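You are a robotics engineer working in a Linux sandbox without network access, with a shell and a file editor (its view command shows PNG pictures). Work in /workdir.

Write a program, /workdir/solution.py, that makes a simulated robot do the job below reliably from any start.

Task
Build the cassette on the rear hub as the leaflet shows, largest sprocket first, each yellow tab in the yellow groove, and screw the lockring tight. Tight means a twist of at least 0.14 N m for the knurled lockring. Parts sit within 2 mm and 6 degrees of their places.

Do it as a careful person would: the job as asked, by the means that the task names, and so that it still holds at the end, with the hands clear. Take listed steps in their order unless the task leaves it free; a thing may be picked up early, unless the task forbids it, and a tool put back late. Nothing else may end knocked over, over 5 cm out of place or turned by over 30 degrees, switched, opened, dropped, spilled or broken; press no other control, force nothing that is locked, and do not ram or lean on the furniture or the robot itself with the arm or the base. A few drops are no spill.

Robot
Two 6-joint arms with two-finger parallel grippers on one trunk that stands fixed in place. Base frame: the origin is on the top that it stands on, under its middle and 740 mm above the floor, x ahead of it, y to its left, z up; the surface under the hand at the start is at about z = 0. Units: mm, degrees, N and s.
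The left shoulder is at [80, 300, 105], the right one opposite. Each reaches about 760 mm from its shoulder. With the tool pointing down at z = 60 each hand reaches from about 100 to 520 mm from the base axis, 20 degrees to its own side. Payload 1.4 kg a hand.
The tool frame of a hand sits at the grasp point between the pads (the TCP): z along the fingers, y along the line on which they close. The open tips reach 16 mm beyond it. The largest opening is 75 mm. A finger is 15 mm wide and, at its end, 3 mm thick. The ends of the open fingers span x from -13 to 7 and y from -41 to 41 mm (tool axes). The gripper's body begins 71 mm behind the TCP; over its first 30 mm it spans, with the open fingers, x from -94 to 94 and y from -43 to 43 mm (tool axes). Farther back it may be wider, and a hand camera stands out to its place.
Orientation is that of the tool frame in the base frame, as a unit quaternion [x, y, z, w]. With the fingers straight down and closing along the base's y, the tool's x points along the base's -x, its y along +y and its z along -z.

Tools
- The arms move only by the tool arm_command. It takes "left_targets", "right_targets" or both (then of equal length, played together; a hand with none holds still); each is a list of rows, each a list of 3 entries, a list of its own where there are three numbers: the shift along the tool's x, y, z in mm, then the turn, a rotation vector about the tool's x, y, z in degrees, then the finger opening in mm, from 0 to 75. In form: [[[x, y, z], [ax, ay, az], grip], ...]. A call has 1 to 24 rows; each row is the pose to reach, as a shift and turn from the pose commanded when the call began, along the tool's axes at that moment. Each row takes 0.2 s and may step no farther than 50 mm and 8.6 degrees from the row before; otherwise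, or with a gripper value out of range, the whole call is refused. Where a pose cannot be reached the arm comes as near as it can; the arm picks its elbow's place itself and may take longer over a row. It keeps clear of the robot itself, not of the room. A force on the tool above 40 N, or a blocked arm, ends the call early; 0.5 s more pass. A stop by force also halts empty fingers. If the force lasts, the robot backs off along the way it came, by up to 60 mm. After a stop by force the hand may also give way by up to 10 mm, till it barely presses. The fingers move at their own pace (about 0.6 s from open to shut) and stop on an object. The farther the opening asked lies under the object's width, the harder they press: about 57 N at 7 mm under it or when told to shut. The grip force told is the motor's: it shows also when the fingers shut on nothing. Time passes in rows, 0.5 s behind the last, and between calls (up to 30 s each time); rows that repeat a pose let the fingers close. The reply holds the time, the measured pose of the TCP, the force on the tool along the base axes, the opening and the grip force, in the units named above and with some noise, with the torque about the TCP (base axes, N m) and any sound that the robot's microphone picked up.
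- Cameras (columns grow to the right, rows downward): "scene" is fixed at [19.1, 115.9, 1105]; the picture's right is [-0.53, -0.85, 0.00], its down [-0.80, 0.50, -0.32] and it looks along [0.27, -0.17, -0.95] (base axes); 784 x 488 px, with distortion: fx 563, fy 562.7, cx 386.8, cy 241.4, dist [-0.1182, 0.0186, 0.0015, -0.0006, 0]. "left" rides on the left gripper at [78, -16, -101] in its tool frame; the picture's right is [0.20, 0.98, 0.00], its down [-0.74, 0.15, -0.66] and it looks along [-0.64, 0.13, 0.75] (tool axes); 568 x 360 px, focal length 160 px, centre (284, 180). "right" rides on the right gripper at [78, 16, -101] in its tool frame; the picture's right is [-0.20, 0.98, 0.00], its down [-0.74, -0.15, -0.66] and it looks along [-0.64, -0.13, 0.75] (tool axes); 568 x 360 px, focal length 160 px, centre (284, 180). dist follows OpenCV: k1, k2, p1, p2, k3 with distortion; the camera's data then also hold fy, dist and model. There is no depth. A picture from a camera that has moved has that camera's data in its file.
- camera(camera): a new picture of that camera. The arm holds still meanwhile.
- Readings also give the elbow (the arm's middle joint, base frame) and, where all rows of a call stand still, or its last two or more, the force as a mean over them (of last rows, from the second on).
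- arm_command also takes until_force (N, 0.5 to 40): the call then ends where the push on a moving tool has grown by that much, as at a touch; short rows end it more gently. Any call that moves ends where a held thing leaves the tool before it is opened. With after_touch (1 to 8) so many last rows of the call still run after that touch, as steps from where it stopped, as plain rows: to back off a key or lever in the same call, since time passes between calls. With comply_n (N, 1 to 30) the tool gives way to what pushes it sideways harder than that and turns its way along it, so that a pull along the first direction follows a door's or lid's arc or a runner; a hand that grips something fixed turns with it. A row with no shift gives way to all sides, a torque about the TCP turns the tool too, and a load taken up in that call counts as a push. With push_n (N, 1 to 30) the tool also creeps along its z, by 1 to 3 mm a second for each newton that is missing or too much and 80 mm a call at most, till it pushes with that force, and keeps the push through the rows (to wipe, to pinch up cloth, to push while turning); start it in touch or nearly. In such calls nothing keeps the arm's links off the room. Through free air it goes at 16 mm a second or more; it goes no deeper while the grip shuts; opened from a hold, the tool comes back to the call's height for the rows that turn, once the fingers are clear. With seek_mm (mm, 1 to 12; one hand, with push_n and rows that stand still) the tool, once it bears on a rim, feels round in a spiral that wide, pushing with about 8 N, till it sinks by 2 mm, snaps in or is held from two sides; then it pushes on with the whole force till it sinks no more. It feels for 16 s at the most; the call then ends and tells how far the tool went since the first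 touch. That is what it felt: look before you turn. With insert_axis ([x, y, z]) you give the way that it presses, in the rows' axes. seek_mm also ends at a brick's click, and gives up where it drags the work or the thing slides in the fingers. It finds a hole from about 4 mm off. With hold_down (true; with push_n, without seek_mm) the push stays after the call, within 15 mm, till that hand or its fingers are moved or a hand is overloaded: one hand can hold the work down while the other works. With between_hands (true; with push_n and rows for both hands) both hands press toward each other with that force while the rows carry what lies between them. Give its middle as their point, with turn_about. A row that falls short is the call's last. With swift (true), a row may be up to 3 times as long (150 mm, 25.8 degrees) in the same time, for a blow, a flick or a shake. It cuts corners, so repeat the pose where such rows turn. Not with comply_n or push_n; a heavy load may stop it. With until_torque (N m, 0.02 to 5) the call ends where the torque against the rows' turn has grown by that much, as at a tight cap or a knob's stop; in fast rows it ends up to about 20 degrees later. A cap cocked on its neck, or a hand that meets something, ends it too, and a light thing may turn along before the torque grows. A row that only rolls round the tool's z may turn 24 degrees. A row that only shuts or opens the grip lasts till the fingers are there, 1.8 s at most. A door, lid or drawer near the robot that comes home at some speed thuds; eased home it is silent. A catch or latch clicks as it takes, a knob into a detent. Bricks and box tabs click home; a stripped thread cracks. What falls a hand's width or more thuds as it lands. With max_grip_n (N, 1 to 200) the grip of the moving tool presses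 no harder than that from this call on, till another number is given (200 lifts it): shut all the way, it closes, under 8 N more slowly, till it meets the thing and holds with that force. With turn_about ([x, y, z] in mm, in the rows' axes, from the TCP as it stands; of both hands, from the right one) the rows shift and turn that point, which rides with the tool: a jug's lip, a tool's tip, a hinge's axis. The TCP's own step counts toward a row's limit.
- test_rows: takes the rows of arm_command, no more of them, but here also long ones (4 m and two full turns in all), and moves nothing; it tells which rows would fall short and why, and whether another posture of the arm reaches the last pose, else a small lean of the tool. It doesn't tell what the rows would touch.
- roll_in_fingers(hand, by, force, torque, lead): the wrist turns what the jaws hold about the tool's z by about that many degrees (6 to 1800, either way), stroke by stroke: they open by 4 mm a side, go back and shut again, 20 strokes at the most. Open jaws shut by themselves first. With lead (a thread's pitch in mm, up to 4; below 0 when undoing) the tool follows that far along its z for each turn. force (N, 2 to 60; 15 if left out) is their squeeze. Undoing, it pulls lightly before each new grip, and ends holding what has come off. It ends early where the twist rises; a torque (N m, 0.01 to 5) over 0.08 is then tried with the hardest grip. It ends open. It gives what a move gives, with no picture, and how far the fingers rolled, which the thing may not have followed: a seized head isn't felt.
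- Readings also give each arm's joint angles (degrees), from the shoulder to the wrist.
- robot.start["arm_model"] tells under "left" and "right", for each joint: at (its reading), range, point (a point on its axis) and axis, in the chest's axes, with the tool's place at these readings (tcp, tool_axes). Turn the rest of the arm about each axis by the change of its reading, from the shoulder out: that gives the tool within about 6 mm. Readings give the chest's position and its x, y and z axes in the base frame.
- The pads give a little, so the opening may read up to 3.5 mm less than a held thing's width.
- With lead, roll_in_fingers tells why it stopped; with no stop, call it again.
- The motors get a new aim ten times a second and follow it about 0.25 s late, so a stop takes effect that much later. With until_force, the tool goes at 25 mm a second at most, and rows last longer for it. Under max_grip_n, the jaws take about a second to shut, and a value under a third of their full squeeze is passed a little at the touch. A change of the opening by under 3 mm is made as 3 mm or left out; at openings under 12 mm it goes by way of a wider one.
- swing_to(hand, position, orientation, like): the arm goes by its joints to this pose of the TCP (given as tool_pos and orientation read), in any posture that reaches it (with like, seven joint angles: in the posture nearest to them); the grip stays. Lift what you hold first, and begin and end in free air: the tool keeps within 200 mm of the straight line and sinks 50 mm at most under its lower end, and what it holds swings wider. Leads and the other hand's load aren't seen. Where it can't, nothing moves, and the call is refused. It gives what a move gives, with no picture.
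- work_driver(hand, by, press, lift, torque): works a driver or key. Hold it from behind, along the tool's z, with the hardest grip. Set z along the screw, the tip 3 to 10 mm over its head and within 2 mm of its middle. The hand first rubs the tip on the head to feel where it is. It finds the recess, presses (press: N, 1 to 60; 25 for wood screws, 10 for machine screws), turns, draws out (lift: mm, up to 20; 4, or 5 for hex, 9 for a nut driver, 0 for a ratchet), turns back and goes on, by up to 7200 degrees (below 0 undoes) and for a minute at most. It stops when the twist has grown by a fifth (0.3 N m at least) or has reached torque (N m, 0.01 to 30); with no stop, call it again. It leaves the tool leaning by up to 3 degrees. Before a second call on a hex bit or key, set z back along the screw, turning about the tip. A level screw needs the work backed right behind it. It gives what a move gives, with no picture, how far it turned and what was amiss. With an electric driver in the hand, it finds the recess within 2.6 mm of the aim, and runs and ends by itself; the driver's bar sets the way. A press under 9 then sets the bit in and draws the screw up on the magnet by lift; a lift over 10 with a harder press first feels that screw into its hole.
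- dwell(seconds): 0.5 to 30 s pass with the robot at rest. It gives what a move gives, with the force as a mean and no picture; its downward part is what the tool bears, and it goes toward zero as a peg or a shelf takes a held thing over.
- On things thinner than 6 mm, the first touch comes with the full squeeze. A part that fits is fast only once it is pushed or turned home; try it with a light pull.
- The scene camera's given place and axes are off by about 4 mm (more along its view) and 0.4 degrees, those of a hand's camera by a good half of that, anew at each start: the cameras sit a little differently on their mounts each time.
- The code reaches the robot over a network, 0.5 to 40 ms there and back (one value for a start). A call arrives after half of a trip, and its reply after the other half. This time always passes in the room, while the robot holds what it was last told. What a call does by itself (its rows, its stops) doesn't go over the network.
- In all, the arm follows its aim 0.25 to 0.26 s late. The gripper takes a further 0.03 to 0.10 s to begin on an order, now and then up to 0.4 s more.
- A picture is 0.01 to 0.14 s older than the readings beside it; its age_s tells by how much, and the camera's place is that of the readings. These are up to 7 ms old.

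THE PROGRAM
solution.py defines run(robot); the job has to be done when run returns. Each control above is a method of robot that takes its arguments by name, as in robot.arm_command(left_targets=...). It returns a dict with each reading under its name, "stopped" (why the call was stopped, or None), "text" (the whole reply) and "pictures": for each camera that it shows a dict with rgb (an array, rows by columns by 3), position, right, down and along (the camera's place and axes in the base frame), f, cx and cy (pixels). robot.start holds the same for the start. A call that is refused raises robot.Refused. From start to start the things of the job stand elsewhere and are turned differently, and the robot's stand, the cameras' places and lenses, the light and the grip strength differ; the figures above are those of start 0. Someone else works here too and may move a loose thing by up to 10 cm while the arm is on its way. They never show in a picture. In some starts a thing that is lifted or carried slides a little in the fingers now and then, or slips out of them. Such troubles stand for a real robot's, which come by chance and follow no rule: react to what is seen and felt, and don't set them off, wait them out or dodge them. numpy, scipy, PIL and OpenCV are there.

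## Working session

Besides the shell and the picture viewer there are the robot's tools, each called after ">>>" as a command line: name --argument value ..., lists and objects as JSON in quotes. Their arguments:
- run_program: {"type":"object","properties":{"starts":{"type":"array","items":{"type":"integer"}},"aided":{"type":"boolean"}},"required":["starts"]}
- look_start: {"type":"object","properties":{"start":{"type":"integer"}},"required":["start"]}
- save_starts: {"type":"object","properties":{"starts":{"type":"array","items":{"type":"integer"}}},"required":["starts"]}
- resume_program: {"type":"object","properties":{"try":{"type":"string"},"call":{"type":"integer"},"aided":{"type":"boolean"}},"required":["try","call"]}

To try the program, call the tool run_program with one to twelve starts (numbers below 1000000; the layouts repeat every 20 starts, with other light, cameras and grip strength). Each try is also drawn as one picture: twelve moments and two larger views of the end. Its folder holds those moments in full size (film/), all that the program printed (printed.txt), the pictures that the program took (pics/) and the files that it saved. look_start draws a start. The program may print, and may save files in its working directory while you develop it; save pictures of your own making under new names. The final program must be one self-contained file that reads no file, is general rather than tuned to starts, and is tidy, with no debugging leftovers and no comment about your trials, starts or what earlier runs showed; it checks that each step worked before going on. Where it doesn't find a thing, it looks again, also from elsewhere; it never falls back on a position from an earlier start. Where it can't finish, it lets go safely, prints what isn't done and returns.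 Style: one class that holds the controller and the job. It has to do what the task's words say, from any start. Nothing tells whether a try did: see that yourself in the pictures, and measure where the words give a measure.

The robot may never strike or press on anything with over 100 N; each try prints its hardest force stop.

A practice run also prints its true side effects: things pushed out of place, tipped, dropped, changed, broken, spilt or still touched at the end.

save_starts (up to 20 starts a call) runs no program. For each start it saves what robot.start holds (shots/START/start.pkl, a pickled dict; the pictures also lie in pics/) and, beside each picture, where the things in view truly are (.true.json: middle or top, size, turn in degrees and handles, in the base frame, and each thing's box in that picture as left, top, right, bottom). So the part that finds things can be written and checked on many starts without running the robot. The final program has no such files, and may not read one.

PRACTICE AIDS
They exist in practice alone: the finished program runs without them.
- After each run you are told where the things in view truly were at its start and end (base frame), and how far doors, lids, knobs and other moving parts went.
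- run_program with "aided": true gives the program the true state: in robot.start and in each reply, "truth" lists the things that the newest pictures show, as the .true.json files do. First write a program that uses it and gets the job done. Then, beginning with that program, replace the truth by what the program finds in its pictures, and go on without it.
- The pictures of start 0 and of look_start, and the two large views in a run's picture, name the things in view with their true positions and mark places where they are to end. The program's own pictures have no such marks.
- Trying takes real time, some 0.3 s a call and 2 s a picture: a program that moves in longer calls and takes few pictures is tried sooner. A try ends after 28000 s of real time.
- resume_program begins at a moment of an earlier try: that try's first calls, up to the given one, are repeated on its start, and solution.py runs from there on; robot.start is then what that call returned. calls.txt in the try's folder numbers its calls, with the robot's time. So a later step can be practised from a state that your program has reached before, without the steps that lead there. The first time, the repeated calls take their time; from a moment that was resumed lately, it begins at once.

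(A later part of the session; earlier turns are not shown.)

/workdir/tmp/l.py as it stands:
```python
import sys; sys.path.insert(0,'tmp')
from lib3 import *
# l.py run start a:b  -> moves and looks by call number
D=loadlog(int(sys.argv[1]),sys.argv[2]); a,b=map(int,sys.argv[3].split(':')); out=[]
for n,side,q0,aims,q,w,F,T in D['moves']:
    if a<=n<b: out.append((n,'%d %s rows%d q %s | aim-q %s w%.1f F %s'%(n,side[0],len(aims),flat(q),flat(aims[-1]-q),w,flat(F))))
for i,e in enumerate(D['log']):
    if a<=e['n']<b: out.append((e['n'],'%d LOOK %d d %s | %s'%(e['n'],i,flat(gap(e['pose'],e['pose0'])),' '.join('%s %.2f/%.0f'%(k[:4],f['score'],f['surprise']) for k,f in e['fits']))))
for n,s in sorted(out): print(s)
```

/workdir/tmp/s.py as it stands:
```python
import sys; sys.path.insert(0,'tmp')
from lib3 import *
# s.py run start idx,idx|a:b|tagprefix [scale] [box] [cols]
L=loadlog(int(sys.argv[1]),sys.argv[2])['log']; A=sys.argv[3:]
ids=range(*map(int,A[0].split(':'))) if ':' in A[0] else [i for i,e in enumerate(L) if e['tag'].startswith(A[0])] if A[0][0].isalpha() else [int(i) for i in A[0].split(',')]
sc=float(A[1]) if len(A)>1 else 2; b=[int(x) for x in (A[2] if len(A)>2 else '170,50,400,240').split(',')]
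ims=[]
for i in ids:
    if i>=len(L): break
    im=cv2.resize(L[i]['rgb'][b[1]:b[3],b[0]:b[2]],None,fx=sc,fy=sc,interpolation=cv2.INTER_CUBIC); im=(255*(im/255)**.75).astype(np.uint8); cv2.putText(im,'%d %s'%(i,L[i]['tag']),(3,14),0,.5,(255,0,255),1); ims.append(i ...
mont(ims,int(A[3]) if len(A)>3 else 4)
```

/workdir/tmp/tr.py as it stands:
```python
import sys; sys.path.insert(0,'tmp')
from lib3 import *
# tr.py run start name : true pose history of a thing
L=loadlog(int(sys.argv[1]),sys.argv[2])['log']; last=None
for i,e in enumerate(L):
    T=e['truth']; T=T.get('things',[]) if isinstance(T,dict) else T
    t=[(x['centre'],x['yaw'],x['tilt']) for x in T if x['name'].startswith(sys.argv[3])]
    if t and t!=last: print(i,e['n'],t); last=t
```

View /workdir/tmp/a.png

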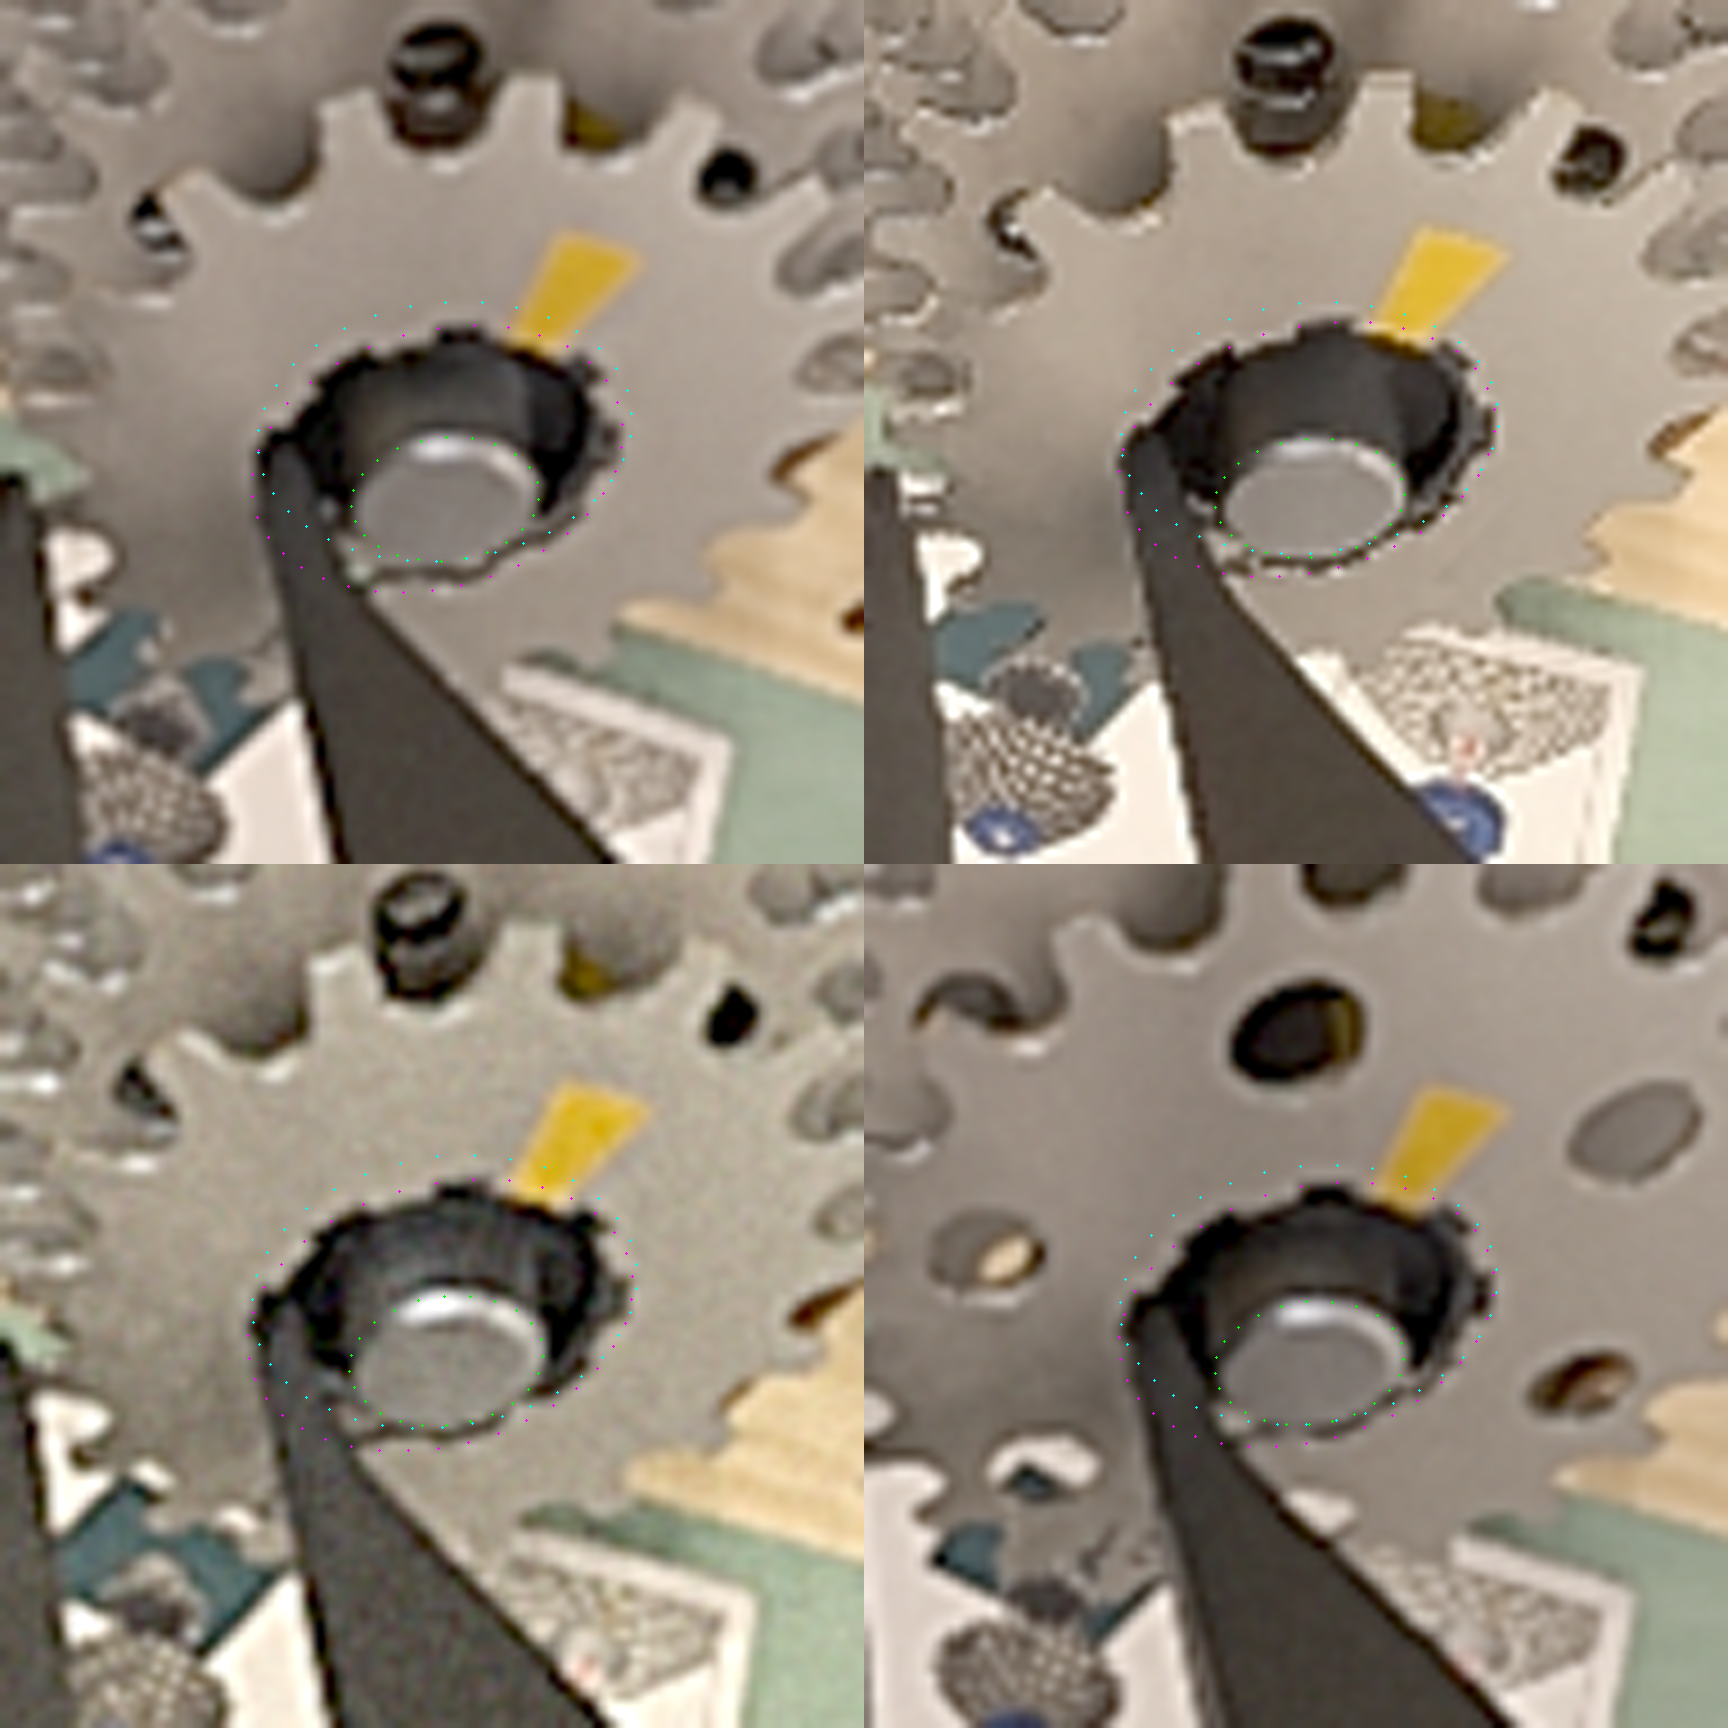

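```bash
cd /workdir; python3 tmp/l.py 54 113 172:192 | cut -c1-200; echo; python3 tmp/l.py 54 113 336:348| cut -c1-200; echo;  python3 tmp/l.py 54 100 170:200| cut -c1-200; python3 tmp/tr.py 54 100 'twenty four' | head
```

```text
172 r rows5 q 30.6 -10.2 106.8 61.7 95.3 -44.6 | aim-q -0.2 0.6 0.2 -1.2 2.4 -1.1 w33.9 F -3.5 0.1 1.9
173 r rows6 q 24.2 -1.7 98.2 70.4 84.5 -48.1 | aim-q -0.5 0.7 -1.2 -0.0 1.0 -0.7 w33.9 F -2.1 0.9 -2.1
174 LOOK 47 d 0.0 0.7 -0.1 0.3 0.1 0.2 | held 0.67/0 slid 0.68/0 26-t 0.58/7 hub 0.35/4 28-t 0.03/0 hub 1.00/0 28-t 0.91/0 26-t 0.49/0
175 r rows12 q 24.0 -0.9 97.3 71.1 84.6 -48.4 | aim-q -0.4 0.0 -0.5 -1.8 2.4 -0.5 w33.9 F -3.6 1.5 -1.6
176 LOOK 48 d -0.0 -0.1 -0.2 0.0 0.1 0.0 | held 0.68/0 slid 0.68/0 26-t 0.47/1 hub 1.00/1 28-t 0.94/0
177 r rows4 q 23.9 -1.0 97.4 70.7 84.5 -48.5 | aim-q -0.3 0.2 -0.6 -1.4 2.5 -0.4 w42.8 F 0.3 -0.4 0.7
178 r rows5 q 22.4 2.0 88.9 76.8 84.5 -49.9 | aim-q 1.5 -2.0 2.8 -1.2 -0.0 1.4 w42.8 F -1.3 -0.5 -1.8
179 LOOK 49 d 0.2 -1.3 0.0 -0.2 -0.3 -0.3 | 26-t 0.48/4 hub 0.67/5 28-t 0.91/0 16-t 0.72/1 spac 0.00/0 hub 0.67/5 28-t 0.91/0 16-t 0.72/1 spac 0.00/0 26-t 0.48/1 28-t 0.91/3 16-t 0.72/1 spac 0.00/0 26
181 r rows15 q 54.2 -11.2 123.4 56.5 92.5 12.7 | aim-q 3.3 -0.7 2.0 -1.5 1.3 3.2 w53.8 F 0.4 0.2 0.3
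182 LOOK 50 d 0.3 0.3 0.6 -0.5 -0.1 -0.2 | 12-t 0.78/0 lock 0.96/1 spac 1.00/3 spac 0.99/1 28-t 0.54/0 22-t 0.59/1
183 r rows5 q 54.7 -10.1 131.8 46.3 92.8 12.9 | aim-q 3.5 -0.1 2.0 -1.9 1.3 3.6 w53.8 F -0.2 -0.4 -0.2
184 LOOK 51 d 0.2 -0.3 -0.5 -0.0 -0.1 -0.0 | spac 1.00/0 spac 0.96/0 lock 0.85/1 spac 0.91/1 22-t 0.44/2 12-t 0.70/0
185 r rows5 q 55.3 -9.0 134.0 43.3 92.3 13.9 | aim-q 3.4 0.1 1.6 -1.6 0.5 3.1 w53.8 F 1.2 -0.1 -0.3
186 LOOK 52 d 0.2 -0.0 0.1 -0.0 -0.1 -0.0 | spac 1.00/0 spac 0.27/2 lock 0.72/1 spac 0.86/0
187 LOOK 53 d -0.0 -0.0 -0.0 0.0 -0.0 -0.0 | spac 1.00/0 spac 0.11/0 lock 0.73/1 spac 0.88/0
188 r rows7 q 53.7 -11.2 124.9 55.1 92.3 12.2 | aim-q 2.9 -1.3 0.9 -0.6 0.8 2.9 w53.8 F 0.1 0.5 -0.5
189 r rows4 q 53.7 -11.2 124.9 55.1 92.3 12.1 | aim-q 2.9 -1.4 0.9 -0.6 0.8 3.0 w75.0 F -0.1 0.3 -0.5
190 r rows17 q 65.3 -1.9 113.2 70.5 89.0 -2.8 | aim-q 2.9 0.5 1.3 -1.6 -0.1 2.4 w75.0 F 0.2 -0.1 0.7
191 LOOK 54 d -0.9 1.5 -0.7 0.0 0.1 0.1 | 24-t 0.68/1 28-t 0.84/1 spac 1.00/0 lock 0.99/1 spac 1.00/0

337 r rows16 q 45.7 -31.7 138.1 59.2 100.6 32.5 | aim-q 4.6 -0.6 2.0 -0.6 1.7 4.4 w53.8 F 0.0 -0.6 1.4
338 LOOK 76 d -0.2 -0.5 -0.5 -0.1 -0.3 -0.1 | lock 0.94/0 spac 1.00/1 spac 0.99/2 12-t 0.70/1 16-t 0.67/2 20-t 0.54/1
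339 r rows4 q 46.2 -29.6 146.3 49.9 100.9 32.7 | aim-q 4.6 -0.4 1.7 -0.7 1.6 4.7 w53.8 F 0.8 -0.1 1.2
340 LOOK 77 d 0.4 0.1 -0.1 0.0 -0.1 -0.3 | spac 0.98/1 spac 0.99/1 lock 0.66/0 14-t 0.66/1 spac 0.81/1 16-t 0.71/0
341 r rows3 q 47.1 -28.7 147.8 47.8 101.4 33.5 | aim-q 4.3 -0.3 1.9 -1.1 1.2 4.4 w53.8 F 1.0 -1.1 0.4
342 LOOK 78 d 0.0 0.1 -0.0 0.0 -0.0 -0.1 | spac 0.19/4 spac 0.98/0 lock 0.67/0 spac 0.81/0
343 LOOK 79 d -0.0 0.0 -0.0 -0.0 -0.0 -0.0 | spac 0.10/0 spac 0.98/0 lock 0.67/0 spac 0.82/0
344 r rows20 q 45.1 -26.7 106.7 85.4 100.6 31.5 | aim-q 4.2 -1.9 1.2 0.5 1.1 4.1 w53.8 F -0.8 0.1 -1.0
345 r rows4 q 44.9 -26.5 106.4 85.5 100.6 31.4 | aim-q 4.4 -2.0 1.5 0.4 1.1 4.2 w74.8 F -0.7 1.0 -0.2
346 r rows13 q 54.0 -27.7 107.8 87.2 89.4 -2.4 | aim-q 4.9 -0.8 2.3 -0.7 0.8 4.5 w74.8 F 0.3 -0.4 -0.2
347 LOOK 80 d -0.2 0.8 -0.2 0.1 -0.0 0.2 | 22-t 0.51/4 lock 0.23/5 28-t 0.32/0 12-t 0.19/5 16-t 0.19/4 hub 0.06/0 lock 1.00/0 28-t 0.84/0 12-t 0.59/0 16-t 0.63/1 hub 1.00/0 22-t 0.62/0 spac 0.95/0

171 r rows16 q 47.8 48.7 44.4 63.2 103.2 31.7 | aim-q -0.2 1.1 -1.1 0.4 0.4 0.3 w48.1 F -3.7 -4.0 -1.5
172 LOOK 42 d 3.3 -2.9 -1.7 -0.3 0.2 0.2 | 24-t 0.97/1
173 r rows5 q 48.6 49.3 53.8 56.2 103.4 32.4 | aim-q 0.4 0.6 -0.3 0.1 0.5 0.4 w48.1 F -1.6 -2.5 -0.2
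174 LOOK 43 d 0.4 -0.1 -0.0 0.0 0.2 -0.1 | 24-t 0.93/2
175 r rows1 q 48.9 49.0 55.3 54.1 103.9 32.5 | aim-q 0.3 -1.3 0.4 -0.4 0.2 0.4 w48.1 F 3.1 3.2 1.0
176 LOOK 44 d -1.0 0.6 -0.7 0.0 0.3 0.2 | 24-t 0.93/10
177 r rows3 q 48.4 48.9 54.5 54.4 103.8 32.5 | aim-q -0.3 -1.5 0.4 -0.6 0.1 0.5 w48.1 F -0.6 -0.5 -0.5
178 r rows3 q 48.6 49.5 53.6 55.5 103.9 32.9 | aim-q -0.1 0.3 0.5 -0.4 0.3 0.4 w48.1 F -0.8 -0.1 0.4
179 r rows1 q 48.6 49.2 53.9 55.4 103.9 32.9 | aim-q 0.0 -0.2 -0.7 0.1 0.1 0.1 w48.1 F -2.6 -3.4 -1.9
180 r rows3 q 48.7 49.5 53.3 55.3 103.9 32.9 | aim-q 0.0 0.4 0.1 -0.6 0.1 0.1 w48.1 F -0.9 -1.4 -0.5
181 r rows3 q 48.7 49.4 53.2 55.3 104.1 33.3 | aim-q 0.0 0.7 -0.2 0.2 0.3 0.3 w48.1 F -0.6 -1.6 -0.4
182 r rows3 q 48.7 49.5 52.9 55.5 104.0 33.2 | aim-q 0.1 0.8 -0.2 0.2 0.1 0.1 w48.1 F 0.3 0.0 0.6
183 r rows3 q 48.7 50.2 52.1 56.4 104.2 33.6 | aim-q 0.0 0.3 0.4 -0.6 0.3 0.2 w48.1 F -3.9 -4.0 -1.2
184 r rows3 q 48.7 50.1 52.2 56.2 104.2 33.5 | aim-q 0.1 0.8 -0.6 0.0 0.0 0.0 w48.1 F -2.7 -3.7 0.1
185 r rows3 q 48.7 50.4 51.6 56.4 104.1 33.3 | aim-q 0.1 0.5 0.2 -0.2 0.1 -0.2 w48.1 F -0.7 -0.9 -0.2
186 r rows3 q 48.8 50.8 50.9 56.8 104.3 33.7 | aim-q -0.0 0.4 0.4 -0.2 0.3 0.4 w48.1 F 0.0 -0.6 0.2
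187 r rows3 q 48.8 51.2 50.0 57.3 104.5 34.1 | aim-q 0.1 0.4 0.5 -0.1 0.3 0.3 w48.1 F 0.7 -0.7 0.0
188 r rows3 q 48.8 51.5 49.5 57.7 104.7 34.1 | aim-q 0.1 0.5 0.0 0.3 0.2 0.6 w48.1 F -1.3 -1.1 -0.9
189 r rows3 q 48.7 51.5 49.3 57.8 104.5 34.4 | aim-q 0.1 0.7 -0.2 0.5 0.2 0.6 w48.1 F 0.2 0.7 1.4
190 r rows3 q 48.7 52.3 47.7 59.4 104.6 34.6 | aim-q 0.0 0.1 1.2 -0.8 0.4 0.5 w48.1 F 0.4 0.1 0.7
191 r rows3 q 48.3 52.1 48.1 59.2 104.5 35.0 | aim-q -0.2 1.0 -0.8 0.4 0.1 0.4 w48.1 F 0.0 0.2 0.6
192 r rows3 q 48.5 52.3 47.7 59.3 104.5 35.1 | aim-q -0.1 0.7 0.0 0.1 -0.0 0.1 w48.1 F 0.5 0.7 1.6
193 r rows3 q 48.4 52.8 46.9 60.0 104.4 35.3 | aim-q 0.1 0.5 0.4 -0.2 0.2 0.4 w48.1 F -0.9 -0.5 -0.1
194 r rows3 q 48.6 53.0 46.6 60.0 104.7 35.3 | aim-q -0.1 0.7 -0.0 0.3 0.1 0.1 w48.1 F -2.0 -2.3 -1.1
195 r rows3 q 48.5 53.5 46.4 60.3 104.6 35.5 | aim-q 0.1 0.4 -0.3 0.3 0.1 0.5 w48.1 F 0.8 0.6 0.3
196 r rows3 q 48.5 52.9 45.8 60.9 104.6 35.4 | aim-q 0.1 -0.9 0.2 -0.2 -0.1 -0.2 w48.1 F -0.2 -1.6 -0.4
197 r rows6 q 48.5 52.9 45.7 61.1 104.5 35.3 | aim-q 0.1 -0.9 0.3 -0.3 0.0 -0.1 w25.2 F -1.0 -0.6 -1.5
198 LOOK 45 d 0.6 -0.4 -0.0 -0.1 -0.2 -0.1 | 24-t 0.95/0
199 r rows4 q 48.5 52.9 45.7 61.1 104.6 35.4 | aim-q 0.1 -0.9 0.3 -0.3 -0.1 -0.2 w48.1 F 0.4 0.7 -0.1
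0 4 [([435.0, 40.0, 17.0], -85.0, 0)]
47 206 [([435.0, 38.0, 17.0], -85.0, 0)]
48 208 [([436.0, 37.0, 17.0], -85.0, 0)]
55 243 [([439.0, 38.0, 17.0], -82.0, 0)]
56 247 [([347.0, -133.0, 168.0], -91.0, 19)]
57 250 [([355.0, -134.0, 148.0], -91.0, 20)]
58 260 [([350.0, -130.0, 142.0], -90.0, 6)]
59 263 [([350.0, -130.0, 115.0], -90.0, 0)]
92 390 [([351.0, -130.0, 115.0], -90.0, 0)]
110 454 [([351.0, -130.0, 114.0], -90.0, 0)]
```

```bash
cd /workdir; python3 tmp/s.py 54 100 42,43,44,45,46,47,53,55 2.2 190,60,390,220 4; python3 tmp/l.py 54 100 199:243 | cut -c1-150 | grep -v "rows3"
```

```text
199 r rows4 q 48.5 52.9 45.7 61.1 104.6 35.4 | aim-q 0.1 -0.9 0.3 -0.3 -0.1 -0.2 w48.1 F 0.4 0.7 -0.1
200 LOOK 46 d -0.0 -0.0 0.0 0.0 0.0 0.0 | 24-t 0.96/1
204 r rows1 q 48.4 54.1 44.2 61.9 104.3 35.8 | aim-q 0.0 -0.3 0.4 -0.6 -0.0 0.0 w48.1 F 0.8 -0.1 0.3
205 r rows6 q 48.3 54.0 44.4 61.8 104.0 35.6 | aim-q 0.1 -0.1 0.2 -0.4 0.3 0.2 w25.2 F -0.7 0.0 -0.5
206 LOOK 47 d 0.0 0.0 0.3 0.0 -0.0 0.0 | 24-t 0.93/1
207 r rows4 q 48.3 53.8 44.8 60.9 104.1 35.7 | aim-q 0.0 0.1 -0.2 0.4 0.3 0.1 w48.1 F 1.5 2.8 1.5
208 LOOK 48 d -0.0 0.2 -0.1 0.0 0.0 -0.1 | 24-t 0.97/4
209 r rows1 q 48.4 53.8 43.7 61.3 104.0 35.6 | aim-q 0.1 -0.2 0.7 -0.5 0.2 0.2 w48.1 F 0.8 1.3 0.4
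210 r rows6 q 48.3 53.8 43.9 61.2 104.0 35.7 | aim-q 0.1 -0.1 0.6 -0.4 0.2 0.1 w25.2 F -0.3 -0.6 0.2
211 LOOK 49 d 0.0 -0.0 0.1 0.0 -0.0 0.0 | 24-t 0.96/0
212 r rows4 q 48.3 53.8 43.8 61.2 104.0 35.7 | aim-q 0.1 -0.1 0.6 -0.4 0.2 0.2 w48.1 F -0.5 -1.5 -0.4
213 LOOK 50 d 0.0 -0.0 0.0 -0.0 -0.0 0.0 | 24-t 0.98/0
214 r rows1 q 48.3 53.9 43.0 61.5 104.1 35.6 | aim-q 0.1 -0.2 0.4 -0.4 0.1 0.2 w48.1 F -3.4 -4.0 -1.3
215 r rows6 q 48.3 53.8 42.2 61.9 104.1 35.8 | aim-q 0.1 -0.1 1.2 -0.8 0.1 0.1 w25.2 F -1.3 -1.4 0.2
216 LOOK 51 d 0.1 -0.0 0.1 0.0 -0.0 0.0 | 24-t 0.96/1
217 r rows4 q 48.3 53.9 43.0 61.4 104.0 35.7 | aim-q 0.1 -0.2 0.4 -0.3 0.2 0.1 w48.1 F -0.8 -0.7 -1.0
218 r rows6 q 48.3 50.1 43.7 62.3 104.1 35.5 | aim-q 0.1 -1.6 0.5 -0.6 -0.2 -0.2 w48.1 F -0.8 -1.9 -1.1
220 r rows5 q 48.1 48.7 43.5 64.5 103.6 32.8 | aim-q -0.3 -1.4 0.9 0.0 -0.2 -0.4 w48.1 F 2.3 2.3 0.9
221 LOOK 52 d -0.7 0.4 -0.3 0.0 0.2 0.1 | 24-t 0.97/1
222 r rows5 q 47.8 47.7 54.0 55.4 103.5 32.4 | aim-q -0.1 0.6 1.2 -0.7 -0.1 -0.3 w48.1 F 0.1 0.0 0.1
223 LOOK 53 d 0.8 -0.0 1.0 0.1 -0.1 -0.1 | 24-t 0.96/1
224 r rows4 q 48.5 48.1 56.8 52.7 103.8 32.6 | aim-q 0.2 0.3 1.0 -0.6 0.1 0.3 w48.1 F -0.2 0.0 1.1
225 LOOK 54 d 0.6 -0.4 0.5 0.1 0.0 -0.1 | 24-t 0.95/1
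229 r rows1 q 47.8 47.8 56.7 52.7 102.9 32.7 | aim-q -0.0 -0.4 0.1 -0.4 -0.1 0.0 w48.1 F -0.2 -0.3 0.7
241 r rows1 q 48.3 48.9 55.1 53.9 103.8 33.4 | aim-q 0.1 -0.4 0.2 -0.4 0.1 0.2 w48.1 F -1.5 -2.0 -1.1
242 r rows6 q 48.3 49.0 54.8 54.2 104.3 33.6 | aim-q 0.1 -0.5 0.5 -0.6 -0.5 0.0 w33.9 F -1.3 -0.1 0.0
```

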